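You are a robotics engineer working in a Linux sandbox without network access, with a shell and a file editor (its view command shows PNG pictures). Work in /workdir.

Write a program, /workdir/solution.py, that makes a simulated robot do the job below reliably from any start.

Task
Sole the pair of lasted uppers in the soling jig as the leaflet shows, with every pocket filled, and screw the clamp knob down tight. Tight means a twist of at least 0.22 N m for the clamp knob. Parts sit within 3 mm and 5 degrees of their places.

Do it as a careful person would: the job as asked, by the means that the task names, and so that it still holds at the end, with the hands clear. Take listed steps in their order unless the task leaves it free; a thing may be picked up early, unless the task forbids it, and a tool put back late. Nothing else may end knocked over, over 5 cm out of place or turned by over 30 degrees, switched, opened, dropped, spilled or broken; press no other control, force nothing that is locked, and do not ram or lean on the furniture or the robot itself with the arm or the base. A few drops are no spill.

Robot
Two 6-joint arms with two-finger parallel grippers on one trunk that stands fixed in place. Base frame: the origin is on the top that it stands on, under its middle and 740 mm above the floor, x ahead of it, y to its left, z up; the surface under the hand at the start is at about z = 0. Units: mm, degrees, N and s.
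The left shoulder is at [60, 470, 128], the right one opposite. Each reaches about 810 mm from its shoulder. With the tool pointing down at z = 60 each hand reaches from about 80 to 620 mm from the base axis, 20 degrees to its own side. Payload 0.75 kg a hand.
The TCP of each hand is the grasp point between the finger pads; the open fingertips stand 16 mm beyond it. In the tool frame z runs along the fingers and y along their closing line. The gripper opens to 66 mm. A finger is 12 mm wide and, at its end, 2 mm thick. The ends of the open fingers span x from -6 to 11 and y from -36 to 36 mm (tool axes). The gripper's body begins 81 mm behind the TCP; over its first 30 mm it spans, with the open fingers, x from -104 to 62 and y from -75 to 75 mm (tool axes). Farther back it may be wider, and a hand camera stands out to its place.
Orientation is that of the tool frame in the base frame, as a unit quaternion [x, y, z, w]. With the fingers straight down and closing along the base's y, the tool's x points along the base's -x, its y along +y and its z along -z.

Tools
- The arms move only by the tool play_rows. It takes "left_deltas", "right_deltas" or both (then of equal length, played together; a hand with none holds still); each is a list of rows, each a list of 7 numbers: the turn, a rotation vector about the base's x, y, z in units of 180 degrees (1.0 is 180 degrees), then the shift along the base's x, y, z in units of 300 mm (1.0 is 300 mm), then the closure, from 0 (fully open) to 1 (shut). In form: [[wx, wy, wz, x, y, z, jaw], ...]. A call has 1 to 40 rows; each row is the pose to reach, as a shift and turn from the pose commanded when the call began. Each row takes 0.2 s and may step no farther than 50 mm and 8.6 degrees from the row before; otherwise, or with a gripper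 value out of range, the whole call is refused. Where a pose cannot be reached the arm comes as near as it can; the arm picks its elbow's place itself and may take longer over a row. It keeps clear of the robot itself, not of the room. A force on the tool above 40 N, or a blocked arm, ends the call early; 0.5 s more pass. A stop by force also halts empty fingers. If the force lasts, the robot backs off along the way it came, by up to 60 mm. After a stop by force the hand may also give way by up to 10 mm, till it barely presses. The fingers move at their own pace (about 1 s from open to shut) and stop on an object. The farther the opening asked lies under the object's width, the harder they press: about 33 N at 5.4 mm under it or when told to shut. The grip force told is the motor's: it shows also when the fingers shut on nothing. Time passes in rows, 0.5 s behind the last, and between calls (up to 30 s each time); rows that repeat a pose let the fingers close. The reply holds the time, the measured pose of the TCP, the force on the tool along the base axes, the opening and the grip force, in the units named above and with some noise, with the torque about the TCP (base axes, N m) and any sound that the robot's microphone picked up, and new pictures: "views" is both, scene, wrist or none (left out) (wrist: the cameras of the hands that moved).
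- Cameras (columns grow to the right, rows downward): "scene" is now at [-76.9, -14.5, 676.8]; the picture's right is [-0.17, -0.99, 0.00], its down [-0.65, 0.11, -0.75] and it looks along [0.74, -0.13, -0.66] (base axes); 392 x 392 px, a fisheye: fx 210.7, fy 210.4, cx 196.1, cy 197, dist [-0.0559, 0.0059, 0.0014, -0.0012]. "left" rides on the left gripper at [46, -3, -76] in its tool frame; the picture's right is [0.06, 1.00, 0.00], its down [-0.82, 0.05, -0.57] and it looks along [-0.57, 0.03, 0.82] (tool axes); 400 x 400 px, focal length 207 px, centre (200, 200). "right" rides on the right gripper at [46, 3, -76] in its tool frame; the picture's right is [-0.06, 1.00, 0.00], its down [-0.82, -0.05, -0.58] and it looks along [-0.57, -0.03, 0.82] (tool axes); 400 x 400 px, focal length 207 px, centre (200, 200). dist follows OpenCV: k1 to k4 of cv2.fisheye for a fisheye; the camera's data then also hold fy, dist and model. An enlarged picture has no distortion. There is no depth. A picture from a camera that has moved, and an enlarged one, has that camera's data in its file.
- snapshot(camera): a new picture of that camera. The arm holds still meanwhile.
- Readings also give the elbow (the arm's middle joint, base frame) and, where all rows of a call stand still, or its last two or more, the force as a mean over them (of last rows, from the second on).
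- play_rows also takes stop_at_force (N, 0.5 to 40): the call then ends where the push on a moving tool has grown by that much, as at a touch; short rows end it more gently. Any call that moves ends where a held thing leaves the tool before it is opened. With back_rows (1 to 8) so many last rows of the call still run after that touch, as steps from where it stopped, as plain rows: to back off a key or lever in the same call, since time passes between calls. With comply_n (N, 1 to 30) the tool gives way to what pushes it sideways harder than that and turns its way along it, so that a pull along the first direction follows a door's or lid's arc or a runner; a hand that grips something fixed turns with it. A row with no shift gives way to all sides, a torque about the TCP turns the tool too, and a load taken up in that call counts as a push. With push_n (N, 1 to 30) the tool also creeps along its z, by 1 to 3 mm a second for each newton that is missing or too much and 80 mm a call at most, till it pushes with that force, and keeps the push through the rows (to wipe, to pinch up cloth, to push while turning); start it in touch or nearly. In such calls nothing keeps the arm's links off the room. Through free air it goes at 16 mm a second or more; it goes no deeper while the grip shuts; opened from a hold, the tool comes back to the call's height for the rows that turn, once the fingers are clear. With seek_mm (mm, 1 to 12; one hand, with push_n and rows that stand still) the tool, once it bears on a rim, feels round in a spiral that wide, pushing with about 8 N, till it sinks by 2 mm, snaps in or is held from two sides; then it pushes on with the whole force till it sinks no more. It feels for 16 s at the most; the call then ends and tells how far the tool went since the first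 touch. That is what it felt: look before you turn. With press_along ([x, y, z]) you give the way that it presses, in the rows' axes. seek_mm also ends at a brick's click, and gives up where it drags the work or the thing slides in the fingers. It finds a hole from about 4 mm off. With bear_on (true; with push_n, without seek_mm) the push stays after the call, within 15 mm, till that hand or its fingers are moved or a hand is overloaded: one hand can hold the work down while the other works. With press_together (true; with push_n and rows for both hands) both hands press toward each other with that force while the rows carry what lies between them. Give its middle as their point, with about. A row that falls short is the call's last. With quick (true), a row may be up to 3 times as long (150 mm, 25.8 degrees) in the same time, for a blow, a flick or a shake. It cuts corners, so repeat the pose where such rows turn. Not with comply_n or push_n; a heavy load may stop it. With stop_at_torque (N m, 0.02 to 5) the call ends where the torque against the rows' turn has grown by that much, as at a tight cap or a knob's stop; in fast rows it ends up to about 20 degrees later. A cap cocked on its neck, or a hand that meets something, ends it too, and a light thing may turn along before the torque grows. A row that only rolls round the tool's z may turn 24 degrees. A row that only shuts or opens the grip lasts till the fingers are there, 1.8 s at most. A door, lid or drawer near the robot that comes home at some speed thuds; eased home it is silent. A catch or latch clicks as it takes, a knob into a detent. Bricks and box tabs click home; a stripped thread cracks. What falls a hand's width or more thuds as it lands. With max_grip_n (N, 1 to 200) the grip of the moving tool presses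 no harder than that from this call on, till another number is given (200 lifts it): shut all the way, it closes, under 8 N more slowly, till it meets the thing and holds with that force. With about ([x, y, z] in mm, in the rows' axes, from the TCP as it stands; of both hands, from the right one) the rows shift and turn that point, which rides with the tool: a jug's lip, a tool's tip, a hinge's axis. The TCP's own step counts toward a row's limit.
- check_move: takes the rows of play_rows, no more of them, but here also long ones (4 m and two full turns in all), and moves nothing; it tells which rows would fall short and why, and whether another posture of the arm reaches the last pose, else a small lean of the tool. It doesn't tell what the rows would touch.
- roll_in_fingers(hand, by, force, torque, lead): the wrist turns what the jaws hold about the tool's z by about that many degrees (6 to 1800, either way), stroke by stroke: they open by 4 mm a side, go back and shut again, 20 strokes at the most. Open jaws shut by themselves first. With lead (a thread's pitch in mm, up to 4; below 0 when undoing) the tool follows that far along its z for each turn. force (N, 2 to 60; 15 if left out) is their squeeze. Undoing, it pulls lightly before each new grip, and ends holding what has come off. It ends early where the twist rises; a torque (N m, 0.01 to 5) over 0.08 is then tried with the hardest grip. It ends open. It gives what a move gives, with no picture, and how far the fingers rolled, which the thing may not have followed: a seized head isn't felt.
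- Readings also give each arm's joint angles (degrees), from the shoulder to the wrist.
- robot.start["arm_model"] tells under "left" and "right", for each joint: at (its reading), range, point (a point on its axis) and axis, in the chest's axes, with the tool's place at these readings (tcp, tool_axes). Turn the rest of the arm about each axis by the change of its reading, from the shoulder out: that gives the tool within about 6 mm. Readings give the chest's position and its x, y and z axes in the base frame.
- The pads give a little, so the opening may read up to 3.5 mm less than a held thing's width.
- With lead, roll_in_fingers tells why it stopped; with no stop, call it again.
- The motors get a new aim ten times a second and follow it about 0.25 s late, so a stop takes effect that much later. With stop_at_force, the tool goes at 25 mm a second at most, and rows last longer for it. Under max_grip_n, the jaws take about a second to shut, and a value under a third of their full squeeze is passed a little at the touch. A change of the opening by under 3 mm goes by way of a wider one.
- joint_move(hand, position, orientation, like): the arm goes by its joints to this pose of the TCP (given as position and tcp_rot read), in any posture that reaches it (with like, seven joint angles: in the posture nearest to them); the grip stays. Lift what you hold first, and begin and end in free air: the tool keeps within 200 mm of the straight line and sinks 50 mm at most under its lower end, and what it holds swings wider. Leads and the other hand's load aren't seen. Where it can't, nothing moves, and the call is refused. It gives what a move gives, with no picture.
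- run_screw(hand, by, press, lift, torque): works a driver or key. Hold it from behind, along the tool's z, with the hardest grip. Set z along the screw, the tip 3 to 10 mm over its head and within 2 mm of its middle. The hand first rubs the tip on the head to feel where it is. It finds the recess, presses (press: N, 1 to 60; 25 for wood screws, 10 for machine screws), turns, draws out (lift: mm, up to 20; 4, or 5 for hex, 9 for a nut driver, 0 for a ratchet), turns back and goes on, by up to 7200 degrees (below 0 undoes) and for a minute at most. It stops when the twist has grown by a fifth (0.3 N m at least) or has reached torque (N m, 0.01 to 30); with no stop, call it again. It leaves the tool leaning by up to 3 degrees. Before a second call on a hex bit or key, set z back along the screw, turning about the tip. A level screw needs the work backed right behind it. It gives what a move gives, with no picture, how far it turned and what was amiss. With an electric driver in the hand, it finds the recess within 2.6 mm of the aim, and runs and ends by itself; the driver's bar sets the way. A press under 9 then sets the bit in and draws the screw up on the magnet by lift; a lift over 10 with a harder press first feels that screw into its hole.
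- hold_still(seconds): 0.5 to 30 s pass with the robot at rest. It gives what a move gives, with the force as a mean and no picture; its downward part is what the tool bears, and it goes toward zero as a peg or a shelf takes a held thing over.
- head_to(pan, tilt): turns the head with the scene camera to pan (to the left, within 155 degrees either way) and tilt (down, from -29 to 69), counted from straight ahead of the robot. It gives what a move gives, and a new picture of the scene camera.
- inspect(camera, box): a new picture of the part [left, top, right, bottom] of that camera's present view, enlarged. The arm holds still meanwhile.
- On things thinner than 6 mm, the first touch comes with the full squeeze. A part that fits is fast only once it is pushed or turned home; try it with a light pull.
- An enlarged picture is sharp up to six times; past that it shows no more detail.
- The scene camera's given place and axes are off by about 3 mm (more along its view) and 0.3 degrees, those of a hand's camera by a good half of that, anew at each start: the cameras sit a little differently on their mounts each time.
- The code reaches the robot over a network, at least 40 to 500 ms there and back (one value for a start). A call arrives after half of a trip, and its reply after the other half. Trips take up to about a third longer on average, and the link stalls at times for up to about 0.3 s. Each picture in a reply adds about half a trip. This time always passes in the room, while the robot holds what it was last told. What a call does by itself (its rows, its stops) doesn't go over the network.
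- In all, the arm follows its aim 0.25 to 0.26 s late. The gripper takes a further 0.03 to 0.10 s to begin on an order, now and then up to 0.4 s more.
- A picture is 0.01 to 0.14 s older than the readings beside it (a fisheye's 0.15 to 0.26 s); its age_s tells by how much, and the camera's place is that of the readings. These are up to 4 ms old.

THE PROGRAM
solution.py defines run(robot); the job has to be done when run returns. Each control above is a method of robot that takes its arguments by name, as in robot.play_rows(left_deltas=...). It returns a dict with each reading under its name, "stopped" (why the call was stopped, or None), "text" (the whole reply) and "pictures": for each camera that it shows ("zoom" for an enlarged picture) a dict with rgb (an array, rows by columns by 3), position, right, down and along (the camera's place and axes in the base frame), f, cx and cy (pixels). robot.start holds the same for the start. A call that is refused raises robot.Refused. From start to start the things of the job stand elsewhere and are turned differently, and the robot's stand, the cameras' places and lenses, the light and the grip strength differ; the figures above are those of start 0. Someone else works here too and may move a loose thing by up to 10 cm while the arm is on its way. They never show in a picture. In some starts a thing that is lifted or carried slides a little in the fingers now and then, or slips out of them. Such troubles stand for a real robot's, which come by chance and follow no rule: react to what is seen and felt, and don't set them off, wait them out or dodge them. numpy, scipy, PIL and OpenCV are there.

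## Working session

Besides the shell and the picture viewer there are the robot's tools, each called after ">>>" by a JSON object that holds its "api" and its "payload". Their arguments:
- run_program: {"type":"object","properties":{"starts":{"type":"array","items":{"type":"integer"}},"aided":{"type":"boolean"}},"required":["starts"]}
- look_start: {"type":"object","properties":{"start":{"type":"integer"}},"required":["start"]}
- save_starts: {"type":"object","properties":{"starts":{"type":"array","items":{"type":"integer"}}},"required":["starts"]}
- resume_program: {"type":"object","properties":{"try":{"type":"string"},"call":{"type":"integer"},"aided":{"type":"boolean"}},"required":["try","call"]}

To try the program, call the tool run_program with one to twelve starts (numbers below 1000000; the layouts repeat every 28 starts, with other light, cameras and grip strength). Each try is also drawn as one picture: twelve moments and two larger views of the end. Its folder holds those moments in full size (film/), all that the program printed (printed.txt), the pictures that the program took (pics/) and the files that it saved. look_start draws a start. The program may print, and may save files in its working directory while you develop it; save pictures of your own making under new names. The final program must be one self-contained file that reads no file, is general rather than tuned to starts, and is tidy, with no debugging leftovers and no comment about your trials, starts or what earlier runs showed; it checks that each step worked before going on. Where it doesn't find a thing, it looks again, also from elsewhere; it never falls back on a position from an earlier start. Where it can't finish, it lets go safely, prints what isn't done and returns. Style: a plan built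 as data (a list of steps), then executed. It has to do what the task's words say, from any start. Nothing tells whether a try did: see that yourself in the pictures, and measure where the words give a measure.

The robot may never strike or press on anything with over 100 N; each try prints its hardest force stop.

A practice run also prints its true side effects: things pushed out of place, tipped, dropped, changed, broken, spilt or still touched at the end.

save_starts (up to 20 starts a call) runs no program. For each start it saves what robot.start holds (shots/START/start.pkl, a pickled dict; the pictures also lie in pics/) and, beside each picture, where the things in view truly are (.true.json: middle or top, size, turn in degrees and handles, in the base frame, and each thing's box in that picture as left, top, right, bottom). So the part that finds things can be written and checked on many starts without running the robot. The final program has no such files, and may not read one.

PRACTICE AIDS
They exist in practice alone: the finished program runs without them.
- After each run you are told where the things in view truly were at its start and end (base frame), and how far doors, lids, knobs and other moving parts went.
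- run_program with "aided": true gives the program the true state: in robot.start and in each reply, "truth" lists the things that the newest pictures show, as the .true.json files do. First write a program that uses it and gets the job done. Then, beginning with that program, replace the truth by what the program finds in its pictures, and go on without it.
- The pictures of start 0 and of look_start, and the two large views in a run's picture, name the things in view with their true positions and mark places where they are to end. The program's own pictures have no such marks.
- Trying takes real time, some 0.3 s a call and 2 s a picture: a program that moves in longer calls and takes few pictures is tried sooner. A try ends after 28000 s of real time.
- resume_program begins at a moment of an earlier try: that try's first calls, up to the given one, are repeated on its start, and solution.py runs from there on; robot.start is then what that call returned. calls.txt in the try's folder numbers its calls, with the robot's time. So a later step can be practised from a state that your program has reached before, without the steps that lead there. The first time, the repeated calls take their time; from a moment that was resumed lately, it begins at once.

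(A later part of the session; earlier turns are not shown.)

```bash
cd /workdir && cat src/d_shapes.py src/f_plan.py
```

```text
# ---------------------------------------------------------------- the hand, the jig and the parts

def look_of(*rgb):
    """The colour weighting that is blind to every shade of this colour, and rises toward grey."""
    colour = unit(np.array(rgb, float))
    look = 1 - colour.sum() * colour
    return tuple(look / np.abs(look).max())


def tint_of(*rgb):
    """The colour weighting that is blind to every grey, and rises away from this colour."""
    look = np.mean(rgb) - np.array(rgb, float)
    return tuple(look / np.abs(look).max())


DARK, BRIGHT = (1 / 3, 1 / 3, 1 / 3), (-1 / 3, -1 / 3, -1 / 3)
BLUE, TEAL, GREEN, MAGENTA = (50, 95, 190), (50, 185, 145), (50, 145, 70), (165, 82, 115)
YELLOW, ORANGE, RED, PINK = (215, 180, 45), (230, 125, 40), (185, 52, 42), (215, 135, 130)

FINGERTIP = np.array([[8.4, 0.0, 17.7], [-1.3, 0.0, 16.3]])
FINGER_EDGE = np.array([[14.04, 14.82, -12], [8.41, 0.48, 17.67], [-1.23, -0.07, 16.27], [-21.52, 5.53, -40]])
FINGER_BLADE = np.vstack([FINGERTIP, FINGERTIP + [0, 2, 0], [[-26, 6, -52], [-26, 26, -52], [18, 4, -37], [18, 24, -37]]])
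FINGER_ROOT = np.array([[x, y, z] for x, z in ((18, -37), (27, -43), (29, -54), (18, -80), (-26, -52), (-22, -80))
                        for y in (4.5, 27)])
FINGERS = {side: Shape(2.0).line((FINGER_EDGE * [1, side, 1])[::side], DARK, closed=False)
           .solid(np.maximum(FINGER_BLADE, [-99, 2.9, -99]) * [1, side, 1]).solid(FINGER_ROOT * [1, side, 1]) for side in (-1, 1)}
FINGER_SKIN = np.vstack([skin(FINGER_BLADE, 2.5), skin(FINGER_ROOT, 6)])
BODY_SKIN = np.vstack([skin(prism(outline, low, high), 7) for outline, low, high in (
    (rectangle(46, 152), -105, -71), (rectangle(42, 24, 43), -100, -63),
    (rectangle(84, 46, -63), -140, -90), (circle(38, 8), -235, -105))])


def hand_points(gap):
    """Points on the hand, in the tool frame."""
    finger = FINGER_SKIN + [0, gap / 2, 0]
    return np.vstack([finger, finger * [1, -1, 1], BODY_SKIN])


Grip = namedtuple('Grip', 'x y yaw width tips cost')
ROUGH = 3.4  # a grip that costs this much or more only serves to move a part about the table
Colour = namedtuple('Colour', 'hue saturation brightness relief', defaults=[0])


class Kind:
    """One sort of thing, in its own frame with z = 0 at its underside.

    shapes, sunk: what the cameras see of it, free and in its place.  blocks: (outline, height), the room that it takes.
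    grips: where the fingertips may close on it.  turns: the turns about z that leave it the same.
    colour and patch: the tint, relative to the table's, and the (outline, height) that it is found by.
    """

    def __init__(self, name, shapes, blocks, grips=(), turns=(0,), colour=None, patch=None):
        self.name, self.shapes, self.blocks, self.grips, self.turns = name, shapes, blocks, grips, turns
        self.colour, self.patch, self.sunk = colour, patch or blocks[0], shapes
        self.middle = np.r_[(self.patch[0].min(0) + self.patch[0].max(0)) / 2, 0]
        self.height = max(height for _, height in blocks)
        self.length = np.ptp(blocks[0][0], axis=0).max()
        if grips:
            self.skin, self.feet = skin(prism(blocks[0][0], 0, 3), 7), skin(prism(grown(blocks[0][0], -3), 0, 0.1), 4)


ANY_TURN, HALF_TURN = tuple(range(0, 360, 15)), (0, 180)

PLATE_TOP = 12.0
STUD_X, STUD_RADIUS, STUD_TOP = -41.4, 3.8, 151.7
HEEL_ARC = np.array([[-59.6, 86.0], [-66.8, 83.5], [-75.2, 78.0], [-80.9, 69.5], [-82.0, 62.2],
                     [-80.8, 54.8], [-76.1, 47.2], [-67.9, 41.4], [-59.8, 38.2]])
TOE_ARC = np.array([[58.6, 26.8], [68.4, 29.1], [77.0, 33.8], [83.0, 40.3], [86.2, 47.8], [86.7, 55.4],
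                    [85.9, 62.2], [82.3, 69.7], [75.5, 77.0], [69.1, 81.3], [61.2, 85.4]])
LETTERS = {'left': [[10.9, 69.5], [-10.7, 69.4], [-11.1, 53.2], [-7.3, 53.4], [-7.3, 65.1], [10.9, 65.1]],
           'right': [[9.2, -54.2], [-9.0, -54.1], [-9.3, -57.9], [-2.1, -57.9], [-2.7, -62.8], [-9.0, -66.8], [-10.5, -72.5],
                     [-2.0, -66.5], [1.0, -69.5], [4.6, -70.3], [7.8, -68.7], [9.6, -64.5]]}
LEFT_SOLE = np.array([
    [-77.0, -6.7], [-73.0, -11.8], [-66.3, -16.5], [-54.7, -19.9], [-43.0, -22.2], [-30.2, -23.6], [-16.4, -25.1],
    [-2.4, -26.6], [11.6, -28.0], [25.6, -29.2], [38.9, -30.0], [48.6, -30.1], [58.8, -29.0], [66.8, -26.0],
    [72.9, -21.9], [76.7, -17.0], [78.5, -11.6], [78.7, -5.1], [77.1, 1.5], [73.0, 7.4], [65.2, 13.6], [54.2, 19.2],
    [42.6, 23.4], [30.7, 26.8], [20.5, 28.1], [11.2, 27.8], [-1.9, 26.5], [-15.8, 25.0], [-29.6, 23.5], [-42.0, 22.0],
    [-53.2, 19.7], [-64.9, 16.7], [-72.7, 11.8], [-76.7, 6.9], [-78.3, 2.2], [-78.3, -1.9]])
SOLE_WIDTHS = ((-25, 48.5), (-12, 50.9), (0, 53.3), (12, 55.7))
OUTSOLE_FLOOR, MIDSOLE_BED, POCKET_DEPTH = 3.0, 17.0, 10.0
ROUND_POCKETS, LIGHT_POCKET, SHANK_POCKET = ((-53.1, -0.1), (40.15, 7.95), (40.15, -13.95)), (-27.45, -0.1), (5.0, -0.1)
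NECK, NECK_TOP, CAP_SEAT = (-43.7, -1.05), 81.7, 75.0
UPPER_LINES = ([[-16.7, 17.3, 44.4], [-13.4, 13.2, 49.2], [-9.0, 7.8, 54.7], [-7.2, -0.2, 57.0],
                [-8.4, -8.4, 55.2], [-11.8, -13.3, 51.1], [-15.4, -17.9, 46.8]],
               [[-1.1, -18.4, 41.7], [2.4, -13.7, 45.6], [5.0, -8.3, 48.9], [5.9, -0.3, 50.4],
                [4.7, 7.4, 48.6], [0.3, 15.8, 43.0], [-4.1, 18.1, 39.6]],
               [[50.1, -25.1, 11.6], [61.6, -21.5, 13.8], [68.8, -15.8, 14.7], [71.1, -8.6, 14.6],
                [69.6, -0.7, 14.0], [63.2, 5.8, 14.5], [52.6, 13.0, 13.1]])
BAR_SEAT, THREAD_START = 125.0, 145.0


def jig_kind():
    arcs, plate, stud = Shape(), Shape(-1.0), Shape()
    outline = rectangle(207.7, 248.1)
    blocks = [(outline, PLATE_TOP), (circle(STUD_RADIUS + 1, 12, STUD_X), STUD_TOP + 2)]
    for middle in (HEEL_ARC, TOE_ARC, mirrored(HEEL_ARC), mirrored(TOE_ARC)):
        along = unit(np.gradient(middle, axis=0))
        out = np.c_[along[:, 1], -along[:, 0]]
        blocks.append((np.vstack([middle + 4.2 * out, (middle - 4.2 * out)[::-1]]), PLATE_TOP + 6))
        for k in range(len(middle) - 1):
            m, n = middle[k:k + 2], out[k:k + 2]
            arcs.piece(np.vstack([prism(m + 4.16 * n, PLATE_TOP, PLATE_TOP + 5.86), prism(m - 4.16 * n, PLATE_TOP, PLATE_TOP + 4.16),
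                                  at_height(m - 2.46 * n, PLATE_TOP + 5.86)]), look_of(*BLUE), group='arcs')
    plate.line(at_height(outline, PLATE_TOP), DARK, True, 0.5).solid(prism(outline, -5, PLATE_TOP))
    for x, y in rectangle(188, 228):
        plate.piece(prism(circle(4.83, 6, x, y), PLATE_TOP, PLATE_TOP + 1.5), DARK)
    for letter in LETTERS.values():
        plate.line(at_height(letter, PLATE_TOP), DARK)
    rod = prism(circle(STUD_RADIUS, 16, STUD_X), PLATE_TOP, STUD_TOP)
    return Kind('jig', [arcs, plate, stud.piece(rod, DARK, True).solid(rod)], blocks)


def leaflet_kind(lean=0.53):
    """The leaflet leans back from its lower edge, whose middle is its origin."""
    corners = np.array([[262 * lean, 210, 264], [0, 210, 2], [0, -210, 2], [262 * lean, -210, 264]])
    sheet = Shape().line(corners, BRIGHT, closed=False).solid(np.vstack([corners, corners + [20, 0, 0]]))
    steps = [(rectangle(196 - z * lean, 424, 97 + z * lean / 2), z + 10) for z in range(0, 260, 10)]
    return Kind('leaflet', [sheet], steps)


def sided(side, points):
    return np.array(points, float) if side == 'left' else mirrored(points)


def sole_grips(extra, tips, rim, floor):
    """Across the whole sole or, where there is no room beside it, on its rim."""
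    across = [Grip(x, 0, yaw, width + extra, tips, abs(x) / 25) for x, width in SOLE_WIDTHS for yaw in HALF_TURN]
    edge = (dict(SOLE_WIDTHS)[0] + extra - rim) / 2
    return across + [Grip(0, sign * edge, yaw + 5.5 * sign, rim, floor + 0.8, 9) for sign in (-1, 1) for yaw in HALF_TURN]


def sole_edge(side, margin, z):
    return at_height(sided(side, grown(LEFT_SOLE, margin)), z)


def outsole_kind(side):
    outline, inner = (sole_edge(side, margin, 0)[:, :2] for margin in (1.4, -1.58))
    letter = np.array(LETTERS[side])
    letter = 0.47 * (letter - (letter.min(0) + letter.max(0)) / 2) - [2.3, 0.4]
    shape = Shape(0.5).piece(np.vstack([sole_edge(side, 2.0, 3.0), sole_edge(side, 1.38, 8.6)]), look_of(*MAGENTA), weight=0.6)
    shape.piece(np.vstack([sole_edge(side, 1.38, 3.0), sole_edge(side, 1.3, 8.9)]), tint_of(*MAGENTA), weight=0.6)
    shape.line(at_height(inner, 7.0), DARK, weight=0.3).line(at_height(letter, 3.95), BRIGHT, weight=2).solid(prism(outline, -1.5, 7))
    return Kind(side + ' outsole', [shape], [(outline, OUTSOLE_FLOOR), (band(outline, inner), 9)], sole_grips(2.8, 2.5, 2.9, OUTSOLE_FLOOR),
                colour=Colour(28, 0.22, (-1.6, 0.2)), patch=(outline, 6))


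def midsole_kind(side):
    outline, inner = (sole_edge(side, margin, 0)[:, :2] for margin in (0.9, -2.66))
    shape = Shape(-0.3)
    for pocket in [circle(9.5, 20, *centre) for centre in ROUND_POCKETS] + [rectangle(18.9, 26.8, *LIGHT_POCKET),
                                                                            rectangle(35.0, 15.3, *SHANK_POCKET)]:
        shape.line(at_height(sided(side, pocket), 17.3), DARK)
    shape.line(at_height(inner, 21.2), DARK, weight=0.3).line(sole_edge(side, -0.5, 23.9), BRIGHT, weight=0.4)
    shape.solid(prism(outline, -1, MIDSOLE_BED - 1.2))
    return Kind(side + ' midsole', [shape], [(outline, MIDSOLE_BED), (band(outline, inner), 23)], sole_grips(2.6, 13, 3.5, MIDSOLE_BED),
                colour=Colour(None, 0.3, (-0.9, 2.0), 0.04), patch=(outline, 18))


def upper_kind(side):
    centre = np.multiply(NECK, [1, SIDES[side]])
    base, neck = sided(side, grown(LEFT_SOLE, -4)), oval(38.8, 18.6, 2.71) + centre
    peg = np.vstack([prism(neck, 50, NECK_TOP - 1.5), at_height(grown(neck, -1.5), NECK_TOP)])
    ring, angle = oval(49.9, 25.3, 2.28, -1.0, 16) + centre, np.arange(16) * np.pi / 8
    rise = 55.2 + 1.8 * np.cos(angle) + 5.4 * np.cos(2 * angle) - 0.4 * np.cos(3 * angle)
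    collar = np.vstack([np.c_[grown(ring, 3.1 * c), rise + 3.1 * s] for c, s in circle(1.0, 12)[[-2, -1, 0, 1, 2, 3]]])
    *strap, toe = (sided(side, line) for line in UPPER_LINES)
    bulk = np.vstack([prism(base, 1, 10), toe, collar, *strap, [[-73, 0, 30], [-62, 14, 30], [-62, -14, 30]]])
    top = Shape(1).piece(peg, look_of(*TEAL), group='neck').piece(np.c_[grown(ring, -2.3), rise], tint_of(*TEAL), group='neck', weight=0.3).solid(peg)
    body = Shape(1).piece(collar, tint_of(*PINK), weight=0.5).line(toe, DARK, closed=False).solid(bulk - [0, 0, 4])
    body.piece(prism(base, 1, 8), DARK, True, 'body', 0.5).piece(bulk, DARK, group='body', weight=0)
    for edge in strap:
        body.line(edge, BRIGHT, closed=False)
    blocks = [(base, 24), (oval(120, 48, 3, -16), 42), (oval(84, 38, 3, -34), 58), (grown(ring, 3), 64), (neck, NECK_TOP)]
    return Kind('lasted ' + side + ' upper', [top, body], blocks, [Grip(*centre, yaw, 18.5, 67, 0) for yaw in HALF_TURN],
                colour=Colour(-173, 0.5, (-1.6, 0.4)), patch=(grown(neck, 3), 75))


def block_kind(name, outline, height, bevel, rgb, colour, turns, tips, hole=0.0):
    """A part that is one bevelled prism, held across its middle."""
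    body = bevelled(outline, height, bevel)
    shape = Shape(0.3).piece(body, look_of(*rgb) if rgb else DARK).solid(body)
    if rgb:
        shape.piece(body, tint_of(*rgb), weight=0.5)
    if hole:
        shape.line(at_height(circle(hole), height - 0.5), DARK)
    length, width = np.ptp(outline, axis=0)
    grips = [Grip(0, 0, 0, width, tips, 1.5 * (width > length + 1))]
    if length > FULL_GAP:
        grips += [Grip(x, 0, 0, width, tips, ROUGH + abs(x) / 25) for x in (-50, -25, 25, 50)]
    elif turns == HALF_TURN:
        grips.append(Grip(0, 0, 90, length, tips, 0 if length < 40 else ROUGH))
    if height == POCKET_DEPTH:
        grips += [grip._replace(tips=height, cost=ROUGH + 3) for grip in grips]
    kind = Kind(name, [shape], [(outline, height)], grips, turns, colour)
    if height == POCKET_DEPTH:
        kind.sunk = [Shape().line(at_height(grown(outline, -bevel / 4), height - bevel / 2), look_of(*rgb))]
    return kind


JIG, LEAFLET = jig_kind(), leaflet_kind()
OUTSOLE, MIDSOLE, UPPER = ({side: make(side) for side in SIDES} for make in (outsole_kind, midsole_kind, upper_kind))
SHANK = block_kind('arch shank', rectangle(33.7, 13.85), 10, 0.45, BLUE, Colour(124, 0.45, (-2, 0.3)), HALF_TURN, 5)
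LIGHT = block_kind('heel light', rectangle(17.7, 25.6), 10, 0.7, GREEN, Colour(-143, 0.35, (-2, 0.3)), HALF_TURN, 5)
PAD = block_kind('cushion pad', circle(8.83), 10, 1.0, ORANGE, Colour(-57, 0.45, (-1.5, 0.4)), ANY_TURN, 5)
CAP = block_kind('press cap', oval(48.6, 28.3, 2.67), 18, 1.0, RED, Colour(-5, 0.5, (-2, 0.2)), HALF_TURN, 5)
BAR = block_kind('press bar', rectangle(155.5, 27.6), 12, 0.3, YELLOW, Colour(-84, 0.55, (-1.2, 0.6)), HALF_TURN, 2.5, 4.7)
KNOB = block_kind('clamp knob', circle(18), 18, 1.0, None, Colour(None, 0.4, (-4, -0.55)), ANY_TURN, 5, 4.4)


# ---------------------------------------------------------------- choosing grips and ways

Grasp = namedtuple('Grasp', 'tool width cost')
Choice = namedtuple('Choice', 'cost arm grasp turn tool place_turn', defaults=[None] * 5)
Rake = namedtuple('Rake', 'cost arm tool gap way')
NO_CHOICE = Choice(np.inf)
LEANS, CANTS = (0, -6, 6, -12, 12, -20, 20, -28, 28, -36, 36), (0, -8, 8, -15, 15, -22, 22)


@cache
def grasps(kind):
    """The tool poses, in a kind's own frame, that it can be held with: leaning about the closing line, or canted across it."""
    result = []
    for grip, lean, cant in product(kind.grips, LEANS, CANTS[:1] if kind.turns == ANY_TURN else CANTS):
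        drop = grip.width * np.tan(np.radians(abs(cant)))
        lower_tip = min(grip.tips, kind.height - 2.2 - drop)
        if lower_tip >= 2.0:
            R = turn('z', grip.yaw) @ DOWN @ turn('x', cant) @ turn('y', lean)
            tips = carry(R, FINGERTIP)
            tool = shift(grip.x, grip.y, lower_tip + drop / 2) @ shift(*-tips.mean(0)[:2], -tips[:, 2].min()) @ R
            result.append(Grasp(tool, grip.width, grip.cost + (lean / 15) ** 2 + (ROUGH + (cant / 10) ** 2 if cant else 0)))
    return result


def station_cost(arm, ground, points, T, rise):
    """How awkward it is for the tool to come down to T from that much higher."""
    slack = arm.slack(arm.solve(T))
    if slack < 0:
        return np.inf
    room = ground.room(carry(T, points))
    if room < 0:
        return np.inf
    slack = min(slack, arm.slack(arm.solve(shift(z=rise) @ T)))
    return 12 / (1 + room) + 20 / (4 + slack) if slack >= 0 else np.inf


def by_cost(choices):
    return sorted((choice for choice in choices if choice.cost < np.inf), key=lambda choice: choice.cost)


def stations(holds, ground, kind, T, rise=30):
    """The ways in which these holds (arm, grasp) fit a part at T."""
    found = []
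    for arm, grasp in holds:
        points = hand_points(grasp.width + 5)
        for angle in kind.turns:
            tool = T @ turn('z', angle) @ grasp.tool
            found.append(Choice(grasp.cost + station_cost(arm, ground, points, tool, rise), arm, grasp, angle, tool))
    return by_cost(found)


def pairings(picks, places):
    """The ways to pick a part up with a hold that also serves to put it down."""
    best = {(place.arm, id(place.grasp)): place for place in reversed(places)}
    pairs = ((pick, best.get((pick.arm, id(pick.grasp)), NO_CHOICE)) for pick in picks)
    return by_cost(pick._replace(cost=pick.cost + place.cost - pick.grasp.cost, place_turn=place.turn) for pick, place in pairs)


def permitted(choices):
    return (choice for choice in choices if not choice.arm.barred(choice.tool, choice.grasp.width + 12))


def holds_in(choices):
    return list({(choice.arm, id(choice.grasp)): (choice.arm, choice.grasp) for choice in choices}.values())


def free_spots(ground, kind, near):
    """Some poses near a point at which a part can lie on the table with room all round."""
    grid = sorted(((x, y) for x in range(185, 440, 30) for y in range(-420, 421, 30)
                   if np.hypot(x - 60, abs(y) - 470) > 240), key=lambda p: norm(np.subtract(p, near)))
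    yaws = [0] if kind.turns == ANY_TURN else range(0, 360 // len(kind.turns), 45)
    margin = skin(prism(grown(kind.blocks[0][0], 6), 1, 3), 6)
    spots = (flat(x, y, 0, yaw) for x, y in grid for yaw in yaws)
    return list(islice((spot for spot in spots if ground.room(carry(spot, margin)) >= 11), 12 * len(yaws)))


def relay(holds, ground, part, places):
    """The best way to move a part to a free spot from which it can be put in its place: (cost, choice, spot)."""
    kind, best = part.kind, (np.inf, None, None)
    picks = list(islice(permitted(stations(holds, ground, kind, part.pose())), 4))
    if picks and places:
        for spot in free_spots(ground, kind, (200, (picks[0].arm.shoulder[1] + places[0].arm.shoulder[1]) * 0.3)):
            first = pairings(picks, stations(holds_in(picks), ground, kind, spot))
            second = pairings(stations(holds_in(places)[:4], ground, kind, spot), places)
            if first and second and first[0].cost + second[0].cost < best[0]:
                best = first[0].cost + second[0].cost, first[0], spot
    return best


def rakes(arms, ground, part):
    """The ways to set the fingertips down behind a low part, and to draw it over the table to where a grip fits."""
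    kind, found = part.kind, []
    body, gap = carry(part.pose(), kind.skin), 0.3 * kind.grips[0].width
    points = hand_points(gap)
    for bearing in range(0, 360, 12) if kind.height < 30 else ():
        way, aside = turn('z', bearing)[:3, :2].T
        moves = [shift(*far * way) for far in (0, 25, 50, 75, 100)]
        if min(ground.room(carry(move, body + [0, 0, 1])) for move in moves[1:]) < 3:
            continue
        for askew, lean, yaw in product((0, -24, 24, -48, 48, -72, 72), (20, 35, 45, 53), (0, 180, -25, 25, 155, 205)):
            R = turn('z', bearing + askew) @ turn('y', lean) @ turn('z', yaw) @ DOWN
            tool = shift(*part.middle() + [0, 0, max(2.0, kind.height - 7)] - min(carry(R, points), key=lambda point: point[2])) @ R
            fingers = carry(tool, points)
            gaps = fingers[fingers[:, 2] < kind.height, None] - body
            tool = shift(*-way * (2 + (gaps @ way)[np.abs(gaps @ aside) < 4].max())) @ tool
            for arm in arms:
                if station_cost(arm, ground, points, tool, 30) < np.inf:
                    cost = max(station_cost(arm, ground, points, move @ tool, 30) for move in moves)
                    found.append(Rake(cost + (lean + abs(askew) + abs(wrap(yaw, 180))) / 20, arm, tool, gap, 100 * way))
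    holds = list(product(arms, grasps(kind)))
    return (rake for rake in by_cost(found)
            if not rake.arm.barred(rake.tool, gap) and stations(holds, ground, kind, shift(*0.7 * rake.way) @ part.pose()))


def raised(arm, T, height, pull=0.0):
    """The joints for the tool at least this high above T, drawn toward the shoulder as far as it takes."""
    toward = np.r_[unit(arm.shoulder[:2] - T[:2, 3]), 0]
    for extra in range(0, 200, 10):
        joints = arm.solve(shift(*(toward * (pull + extra))) @ shift(z=max(0.0, height - T[2, 3])) @ T)
        if arm.slack(joints) >= -2:
            return joints
    return None


def between(arm, a, b):
    """Evenly spaced joints from a (left out) to b."""
    tools = [arm.forward(a + (b - a) * share) for share in np.linspace(0, 1, 7)]
    steps = np.array([untwist(inv(one) @ other) for one, other in zip(tools, tools[1:])])
    count = int(6 * max(norm(steps[:, :3]).max() / 38, norm(steps[:, 3:]).max() / 7)) + 1
    return [a + (b - a) * (k + 1) / count for k in range(count)]


def route(arm, ground, points, goal):
    """The lowest way to these joints on which the points (tool frame) keep clear of everything."""
    start, end = arm.pose(), arm.pose(joints=goal)
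    ends = [carry(T, points[::40]) for T in (start, end)]
    best, lowest = (-np.inf, None), min(start[2, 3], end[2, 3])
    ways = [(height, pull) for height in (0, 90, 120, 150, 180, 215, 250, 300) for pull in (0, 70, 150) if not 0 < height < lowest]
    for height, pull in sorted(ways, key=lambda way: way[0] + way[1]):
        corners = [arm.joints, raised(arm, start, height, pull), raised(arm, end, height, pull), goal]
        if any(corner is None for corner in corners):
            continue
        path = [joints for a, b in zip(corners, corners[1:]) if norm(a - b) > 0.3 for joints in between(arm, a, b) + [b]] or [goal]
        spare = 0.0
        for a, b in zip([arm.joints] + path, path):
            for share in (0.33, 0.67, 1.0):
                T = arm.pose(joints=a + (b - a) * share)
                away = min(norm(carry(T, points[::40]) - there).max() for there in ends)
                need = np.clip((away - 12) / 4, 0, 15)
                if need:
                    spare = min(spare, ground.room(carry(shift(z=-need) @ T, points)) - min(need, 11))
            if spare <= best[0]:
                break
        if spare > -1:
            return path
        best = max(best, (spare, path), key=lambda entry: entry[0])
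    if best[0] < -7:
        raise Trouble('there is no clear way')
    return best[1]
```

```bash
cd /workdir && cat src/a_geo.py src/b_fit.py
```

```text
import re
from collections import namedtuple
from functools import cache
from itertools import cycle, islice, product

import cv2
import numpy as np
from scipy.optimize import linprog
from scipy.spatial import ConvexHull
from scipy.spatial.transform import Rotation


# ---------------------------------------------------------------- geometry (mm; poses are 4 x 4)

def pose(p=(0, 0, 0), R=None):
    T = np.eye(4)
    T[:3, 3] = p
    if R is not None:
        T[:3, :3] = R
    return T


def turn(axis, degrees):
    c, s = np.cos(np.radians(degrees)), np.sin(np.radians(degrees))
    i, j = {'x': (1, 2), 'y': (2, 0), 'z': (0, 1)}[axis]
    T = np.eye(4)
    T[i, i], T[i, j], T[j, i], T[j, j] = c, -s, s, c
    return T


def shift(x=0.0, y=0.0, z=0.0):
    return pose((x, y, z))


def flat(x, y, z, yaw):
    return shift(x, y, z) @ turn('z', yaw)


def twist(v):
    """The pose of a shift (mm) and a rotation vector (degrees)."""
    return pose(v[:3], cv2.Rodrigues(np.radians(np.asarray(v[3:6], float)))[0])


def untwist(T):
    return np.r_[T[:3, 3], Rotation.from_matrix(T[:3, :3]).as_rotvec(degrees=True)]


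def inv(T):
    return np.linalg.inv(T)


def carry(T, points):
    return np.asarray(points, float) @ T[:3, :3].T + T[:3, 3]


def yaw_of(T):
    return np.degrees(np.arctan2(T[1, 0], T[0, 0]))


def levelled(T):
    return flat(*T[:2, 3], 0, yaw_of(T))


def tilt_of(T):
    return np.degrees(np.arccos(np.clip(T[2, 2], -1, 1)))


def wrap(degrees, period=360.0):
    return (degrees + period / 2) % period - period / 2


def norm(v):
    return np.linalg.norm(v, axis=-1)


def unit(v):
    return v / (norm(v)[..., None] + 1e-12)


def circle(radius, count=24, x=0.0, y=0.0):
    a = np.arange(count) * 2 * np.pi / count
    return np.c_[x + radius * np.cos(a), y + radius * np.sin(a)]


def rectangle(length, width, x=0.0, y=0.0):
    return np.array([[1, -1], [1, 1], [-1, 1], [-1, -1]]) * [length / 2, width / 2] + [x, y]


def at_height(outline, z):
    return np.c_[outline, np.full(len(outline), float(z))]


def prism(outline, low, high):
    return np.vstack([at_height(outline, low), at_height(outline, high)])


def grown(outline, by):
    """A closed anticlockwise outline, moved outward."""
    along = unit(np.roll(outline, -1, 0) - outline)
    out = np.c_[along[:, 1], -along[:, 0]]
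    mitre = out + np.roll(out, 1, 0)
    return outline + by * mitre / np.sum(mitre * out, 1)[:, None]


def oval(length, width, squareness, x=0.0, count=24):
    c = circle(1.0, count)
    return np.sign(c) * np.abs(c) ** (2 / squareness) * [length / 2, width / 2] + [x, 0]


def mirrored(points):
    """The same outline or line on the other side of the x axis, running the same way round."""
    points = np.array(points, float)[::-1]
    points[:, 1] *= -1
    return points


def band(outer, inner):
    return np.vstack([outer, outer[:1], inner[:1], inner[::-1]])


def bevelled(outline, height, bevel):
    return np.vstack([prism(outline, bevel, height - bevel), prism(grown(outline, -bevel), 0, height)])


def skin(corners, spacing):
    """Points all over the convex hull of these corners."""
    points = []
    for a, b, c in corners[ConvexHull(corners, qhull_options='QJ').simplices]:
        n = int(max(norm(b - a), norm(c - a), norm(c - b)) / spacing) + 1
        points += [a + (b - a) * i / n + (c - a) * j / n for i in range(n + 1) for j in range(n + 1 - i)]
    _, first = np.unique(np.round(np.array(points) / spacing), axis=0, return_index=True)
    return np.vstack([corners, np.array(points)[first]])


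# ---------------------------------------------------------------- fitting shapes to the edges in pictures

class Shape:
    """Corner points, with the convex pieces, marked lines and solids that are made of them.

    A look is a colour weighting that rises from the inside of an edge to its outside.
    """

    def __init__(self, margin=1.5):
        self.margin = margin
        self.points = np.zeros((0, 3))
        self.pieces, self.lines, self.solids = [], [], []

    def _keep(self, points):
        first = len(self.points)
        self.points = np.vstack([self.points, points])
        return np.arange(first, len(self.points))

    def piece(self, points, look, either=False, group=None, weight=1.0):
        """A convex piece whose silhouette shows; the pieces of a group have one silhouette."""
        self.pieces.append((self._keep(points), look, either, group, weight))
        return self

    def line(self, points, look, either=False, weight=1.0, closed=True):
        """An edge that runs anticlockwise round its inside; a closed one shows only from above."""
        index = self._keep(points)
        self.lines.append((np.r_[index, index[0]] if closed else index, look, either, weight))
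        return self

    def solid(self, points):
        """A convex body that hides what lies behind it."""
        self.solids.append(np.unique(ConvexHull(points).equations.round(4), axis=0))
        return self


class View:
    """A picture without distortion, and its camera's pose as given."""

    def __init__(self, picture):
        self.rgb = picture['rgb'].astype(np.float32)
        self.f = float(picture['f'])
        self.centre = np.array([picture['cx'], picture['cy']], float) - 0.5
        axes = np.array([picture['right'], picture['down'], picture['along']]).T
        self.given = pose(picture['position'], Rotation.from_matrix(axes).as_matrix())
        self.size = np.array(self.rgb.shape[1::-1])

    def pixels(self, points):
        return self.centre + self.f * points[:, :2] / np.maximum(points[:, 2:], 1.0)

    def rays(self, pixels):
        return np.c_[(np.atleast_2d(pixels) - self.centre) / self.f, np.ones(len(np.atleast_2d(pixels)))]

    def colours(self, pixels):
        maps = pixels.astype(np.float32).reshape(len(pixels), -1, 2)
        found = cv2.remap(self.rgb, maps, None, cv2.INTER_LINEAR, borderMode=cv2.BORDER_REPLICATE)
        return found.reshape(*pixels.shape[:-1], 3)


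def hidden(points, shape, T, margin):
    """Which points (camera frame) lie behind the solids of a shape at T."""
    back = inv(T)
    eye, ends = back[:3, 3], carry(back, points)
    result = np.zeros(len(points), bool)
    for planes in shape.solids:
        start = planes[:, :3] @ eye + planes[:, 3] - margin
        rate = (ends - eye) @ planes[:, :3].T
        meet = -start / np.where(np.abs(rate) < 1e-9, 1e-9, rate)
        enter = np.where(rate < 0, meet, 0).max(1)
        leave = np.where(rate >= 0, meet, 1).min(1)
        result |= np.maximum(enter, 0) < np.minimum(leave, 1)
    return result


class Edges:
    """Sample points on the edges that a shape at T (camera frame) shows in a view."""

    def __init__(self, view, shape, T, covers, spacing=4.0):
        seen = carry(T, shape.points)
        flat_points = view.pixels(seen)
        spans, unions = [], {}
        for index, look, either, group, weight in shape.pieces:
            if seen[index, 2].min() < 12:
                continue
            ring = index[cv2.convexHull(flat_points[index].astype(np.float32), returnPoints=False).ravel()]
            if weight:
                spans.append((np.r_[ring, ring[0]], 1.0, look, either, group, weight))
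            if group:
                mask = unions.setdefault(group, np.zeros(view.size[::-1], np.uint8))
                cv2.fillConvexPoly(mask, np.round(flat_points[ring] * 16).astype(np.int32), 1, shift=4)
        eye_height = inv(T)[2, 3]
        for index, look, either, weight in shape.lines:
            if index[0] != index[-1] or eye_height > shape.points[index, 2].max():
                spans.append((index, -1.0, look, either, None, weight))
        parts = [self._sample(view, seen, flat_points, span, unions, spacing) for span in spans]
        table = np.vstack(parts) if parts else np.zeros((0, 12))
        first, second, share = table[:, 0].astype(int), table[:, 1].astype(int), table[:, 2:3]
        points = seen[first] * (1 - share) + seen[second] * share
        keep = np.ones(len(table), bool)
        for other, where, margin in covers:
            keep &= ~hidden(points, other, where, margin)
        table = table[keep]
        self.first, self.second, self.share = first[keep], second[keep], share[keep]
        self.pixels, self.normals, self.looks = table[:, 3:5], table[:, 5:7], table[:, 7:10]
        self.either, self.weights = table[:, 10] > 0, table[:, 11]
        self.view, self.points = view, self.among(shape.points)

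    @staticmethod
    def _sample(view, seen, flat_points, span, unions, spacing):
        ring, side, look, either, group, weight = span
        a, b = ring[:-1], ring[1:]
        ahead = (seen[a, 2] > 12) & (seen[b, 2] > 12)
        a, b = a[ahead], b[ahead]
        step = flat_points[b] - flat_points[a]
        lengths = norm(step)
        ends = np.cumsum(lengths)
        if not len(ends) or ends[-1] < 2 * spacing:
            return np.zeros((0, 12))
        marks = np.arange(spacing / 2, ends[-1], spacing)
        k = np.searchsorted(ends, marks)
        t = 1 - (ends[k] - marks) / np.maximum(lengths[k], 1e-9)
        pixels = flat_points[a[k]] + t[:, None] * step[k]
        normals = side * unit(np.c_[step[k, 1], -step[k, 0]])
        share = t * seen[a[k], 2] / (t * seen[a[k], 2] + (1 - t) * seen[b[k], 2])
        table = np.c_[a[k], b[k], share, pixels, normals, np.tile([*look, either, weight], (len(k), 1))]
        table = table[np.all((pixels > 3) & (pixels < view.size - 4), 1)]
        if group:
            beyond = np.round(table[:, 3:5] + 2.0 * table[:, 5:7]).astype(int)
            table = table[unions[group][beyond[:, 1], beyond[:, 0]] == 0]
        return table

    def __len__(self):
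        return len(self.pixels)

    def among(self, points):
        return points[self.first] * (1 - self.share) + points[self.second] * self.share

    def offsets(self, T, points=None):
        """How far the samples have moved outward, in pixels, if the shape is at T."""
        moved = self.view.pixels(carry(T, self.points if points is None else points))
        return np.sum((moved - self.pixels) * self.normals, 1)

    def scan(self, reach):
        """Find the candidate edges along each sample's normal: their offsets and strengths."""
        steps = np.arange(-reach - 2, reach + 3.0)
        across = np.c_[-self.normals[:, 1], self.normals[:, 0]]
        grid = self.pixels[:, None] + steps[:, None] * self.normals[:, None]
        colours = sum(self.view.colours(grid + side * across[:, None]) for side in (-1, 0, 1)) / 3
        value = np.einsum('nsc,nc->ns', colours, self.looks)
        slope = value[:, 2:] - value[:, :-2]
        slope = np.where(self.either[:, None], np.abs(slope), slope)
        left, mid, right = slope[:, :-2], slope[:, 1:-1], slope[:, 2:]
        peak = (mid > left) & (mid >= right)
        self.found = steps[2:-2] + np.where(peak, (right - left) / np.maximum(4 * mid - 2 * left - 2 * right, 1e-6), 0)
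        level = colours.max(2)
        contrast = mid / (np.maximum(level[:, 4:], level[:, :-4]) + 30)
        self.strength = np.where(peak, np.clip((contrast - 0.02) / 0.12, 0, 1) + 0.3 * np.clip(contrast, 0, 1), 0)

    def choose(self, offsets, spread):
        """The likeliest candidate for each sample, and how much it counts."""
        score = self.strength * np.exp(-0.5 * ((self.found - offsets[:, None]) / spread) ** 2)
        best = score.argmax(1)
        rows = np.arange(len(best))
        return self.found[rows, best], np.minimum(score[rows, best], 1.0)

    def vote(self, reach):
        """The shift of the whole pattern within the picture that meets the most edges, and its score."""
        pad = reach + 2
        smooth = cv2.GaussianBlur(self.view.rgb, (0, 0), 1.3)
        level = cv2.dilate(smooth.max(2), np.ones((5, 5), np.uint8))[..., None] + 30
        slopes = [np.pad(np.gradient(smooth, axis=a) / level, ((pad, pad), (pad, pad), (0, 0))) for a in (1, 0)]
        total = np.zeros((2 * reach + 1,) * 2)
        for (u, v), n, look, either in zip(np.round(self.pixels).astype(int) + pad, self.normals, self.looks, self.either):
            window = np.s_[v - reach:v + reach + 1, u - reach:u + reach + 1]
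            slope = (n[0] * slopes[0][window] + n[1] * slopes[1][window]) @ look
            total += np.tanh((np.abs(slope) * 0.6 if either else np.maximum(slope, 0)) / 0.05)
        v, u = np.unravel_index(total.argmax(), total.shape)
        return np.array([u - reach, v - reach], float), total.max() / max(len(self), 1)


def edges_in(layout, spacing=4.0):
    """The edges of every tracked shape. A layout lists (view, shape, pose in the camera frame, tracked)."""
    return [Edges(view, shape, T, [(s, W, s.margin) for v, s, W, _ in layout if v is view and s is not shape], spacing)
            for view, shape, T, tracked in layout if tracked]


def tracked_poses(layout):
    return [T for _, _, T, tracked in layout if tracked]


def linearise(layout_of, x, edges):
    """The change of each sample's pixel position with the unknowns."""
    def pixels(values):
        return np.vstack([e.view.pixels(carry(T, e.points)) for e, T in zip(edges, tracked_poses(layout_of(values)))])
    base = pixels(x)
    return np.stack([(pixels(x + step) - base) / 0.01 for step in 0.01 * np.eye(len(x))], 2)


def coarse_fit(layout_of, x, information, reach):
    """Move the unknowns so that the first tracked shape lies where its pattern fits best."""
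    edges = edges_in(layout_of(x), 6.0)[:1]
    if len(edges[0]) < 6:
        return x, 0.0
    offset, score = edges[0].vote(reach)
    J = linearise(layout_of, x, edges).reshape(-1, len(x))
    weight = 10.0 / len(edges[0])
    wanted = np.tile(offset, len(edges[0]))
    return x + np.linalg.solve(weight * J.T @ J + information, weight * J.T @ wanted), score


class Fit:
    """The unknowns that lay the tracked shapes on their edges, given a prior round zero."""

    NOISE = 1.0

    def __init__(self, layout_of, x, information, reaches=(8, 4, 2)):
        for reach in reaches:
            edges = edges_in(layout_of(x))
            J = np.einsum('nk,nkj->nj', np.vstack([e.normals for e in edges]), linearise(layout_of, x, edges))
            cuts = np.cumsum([len(e) for e in edges])[:-1]
            trust = np.concatenate([e.weights for e in edges]) / self.NOISE ** 2
            step = np.zeros(len(x))
            for e in edges:
                if len(e):
                    e.scan(reach + 1)
            for spread in np.geomspace(reach * 0.6, max(0.7, reach * 0.2), 6):
                picks = [e.choose(o, spread) if len(e) else (o, o) for e, o in zip(edges, np.split(J @ step, cuts))]
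                found, weight = (np.concatenate(column) for column in zip(*picks))
                weighted = J.T * (weight * trust / max(1.0, spread))
                step = np.linalg.solve(weighted @ J + information, weighted @ found - information @ x)
            x = x + step
        self.x, self.edges, self.picks = x, edges, picks
        self.evidence = weighted @ J
        self.covariance = np.linalg.inv(self.evidence + information)
        self.counts = [len(e) for e in edges]
        self.scores = [float(np.average(w, weights=e.weights)) if len(e) else 0.0 for e, (_, w) in zip(edges, picks)]
        self.merit = np.dot(self.scores, self.counts) / max(sum(self.counts), 1)


def prior(*deviations):
    return np.diag(1.0 / np.square(np.concatenate([np.atleast_1d(d) for d in deviations]).astype(float)))


class Belief:
    """Named groups of unknowns with one joint Gaussian estimate."""

    def __init__(self):
        self.mean, self.covariance, self.index = np.zeros(0), np.zeros((0, 0)), {}

    def __getitem__(self, name):
        return self.mean[self.index[name]]

    def reset(self, name, deviations):
        if name not in self.index:
            self.index[name] = np.arange(len(self.mean), len(self.mean) + len(deviations))
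            self.mean = np.pad(self.mean, (0, len(deviations)))
            self.covariance = np.pad(self.covariance, (0, len(deviations)))
        self.fade(name, 0.0, deviations)

    def fade(self, name, kept, deviations):
        """Let a group forget what it knew, down to the kept share."""
        i = self.index[name]
        self.mean[i] *= kept
        self.covariance[i] *= kept
        self.covariance[:, i] *= kept
        self.covariance[i, i] += (1 - kept ** 2) * np.square(deviations)

    def loosen(self, name, deviations):
        i = self.index[name]
        self.covariance[i, i] += np.square(deviations)

    def deviation(self, name):
        return np.sqrt(np.diag(self.covariance)[self.index[name]])

    def fit(self, names, layout_from, reaches=(8, 4, 2), search=0, guesses=({},)):
        """Fit these groups to pictures; layout_from takes their values. The belief stays as it is.

        Each guess maps (group, place) to a first offset; the best of the fits that begin there is given.
        """
        index = np.concatenate([self.index[n] for n in names])
        known = {n: self.mean[i] for n, i in self.index.items()}
        cuts = np.cumsum([len(self.index[n]) for n in names])[:-1]
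        information = np.linalg.inv(self.covariance[np.ix_(index, index)])

        def values(x):
            return {**known, **dict(zip(names, np.split(self.mean[index] + x, cuts)))}

        def layout_of(x):
            return layout_from(values(x))

        def fit_from(guess):
            x = np.zeros(len(index))
            for (name, place), offset in guess.items():
                x[index == self.index[name][place]] = offset
            if search:
                x, _ = coarse_fit(layout_of, x, information, search)
            fit = Fit(layout_of, x, information, reaches)
            fit.index, fit.information, fit.values = index, information, values(fit.x)
            fit.surprise = float(np.sqrt(fit.x @ information @ fit.x))
            return fit

        return max(map(fit_from, guesses), key=lambda fit: fit.merit - fit.surprise / 100)

    def accept(self, fit):
        gain = self.covariance[:, fit.index] @ fit.information
        self.mean = self.mean + gain @ fit.x
        change = self.covariance[np.ix_(fit.index, fit.index)] - fit.covariance
        self.covariance = self.covariance - gain @ change @ gain.T
        self.covariance = (self.covariance + self.covariance.T) / 2
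```

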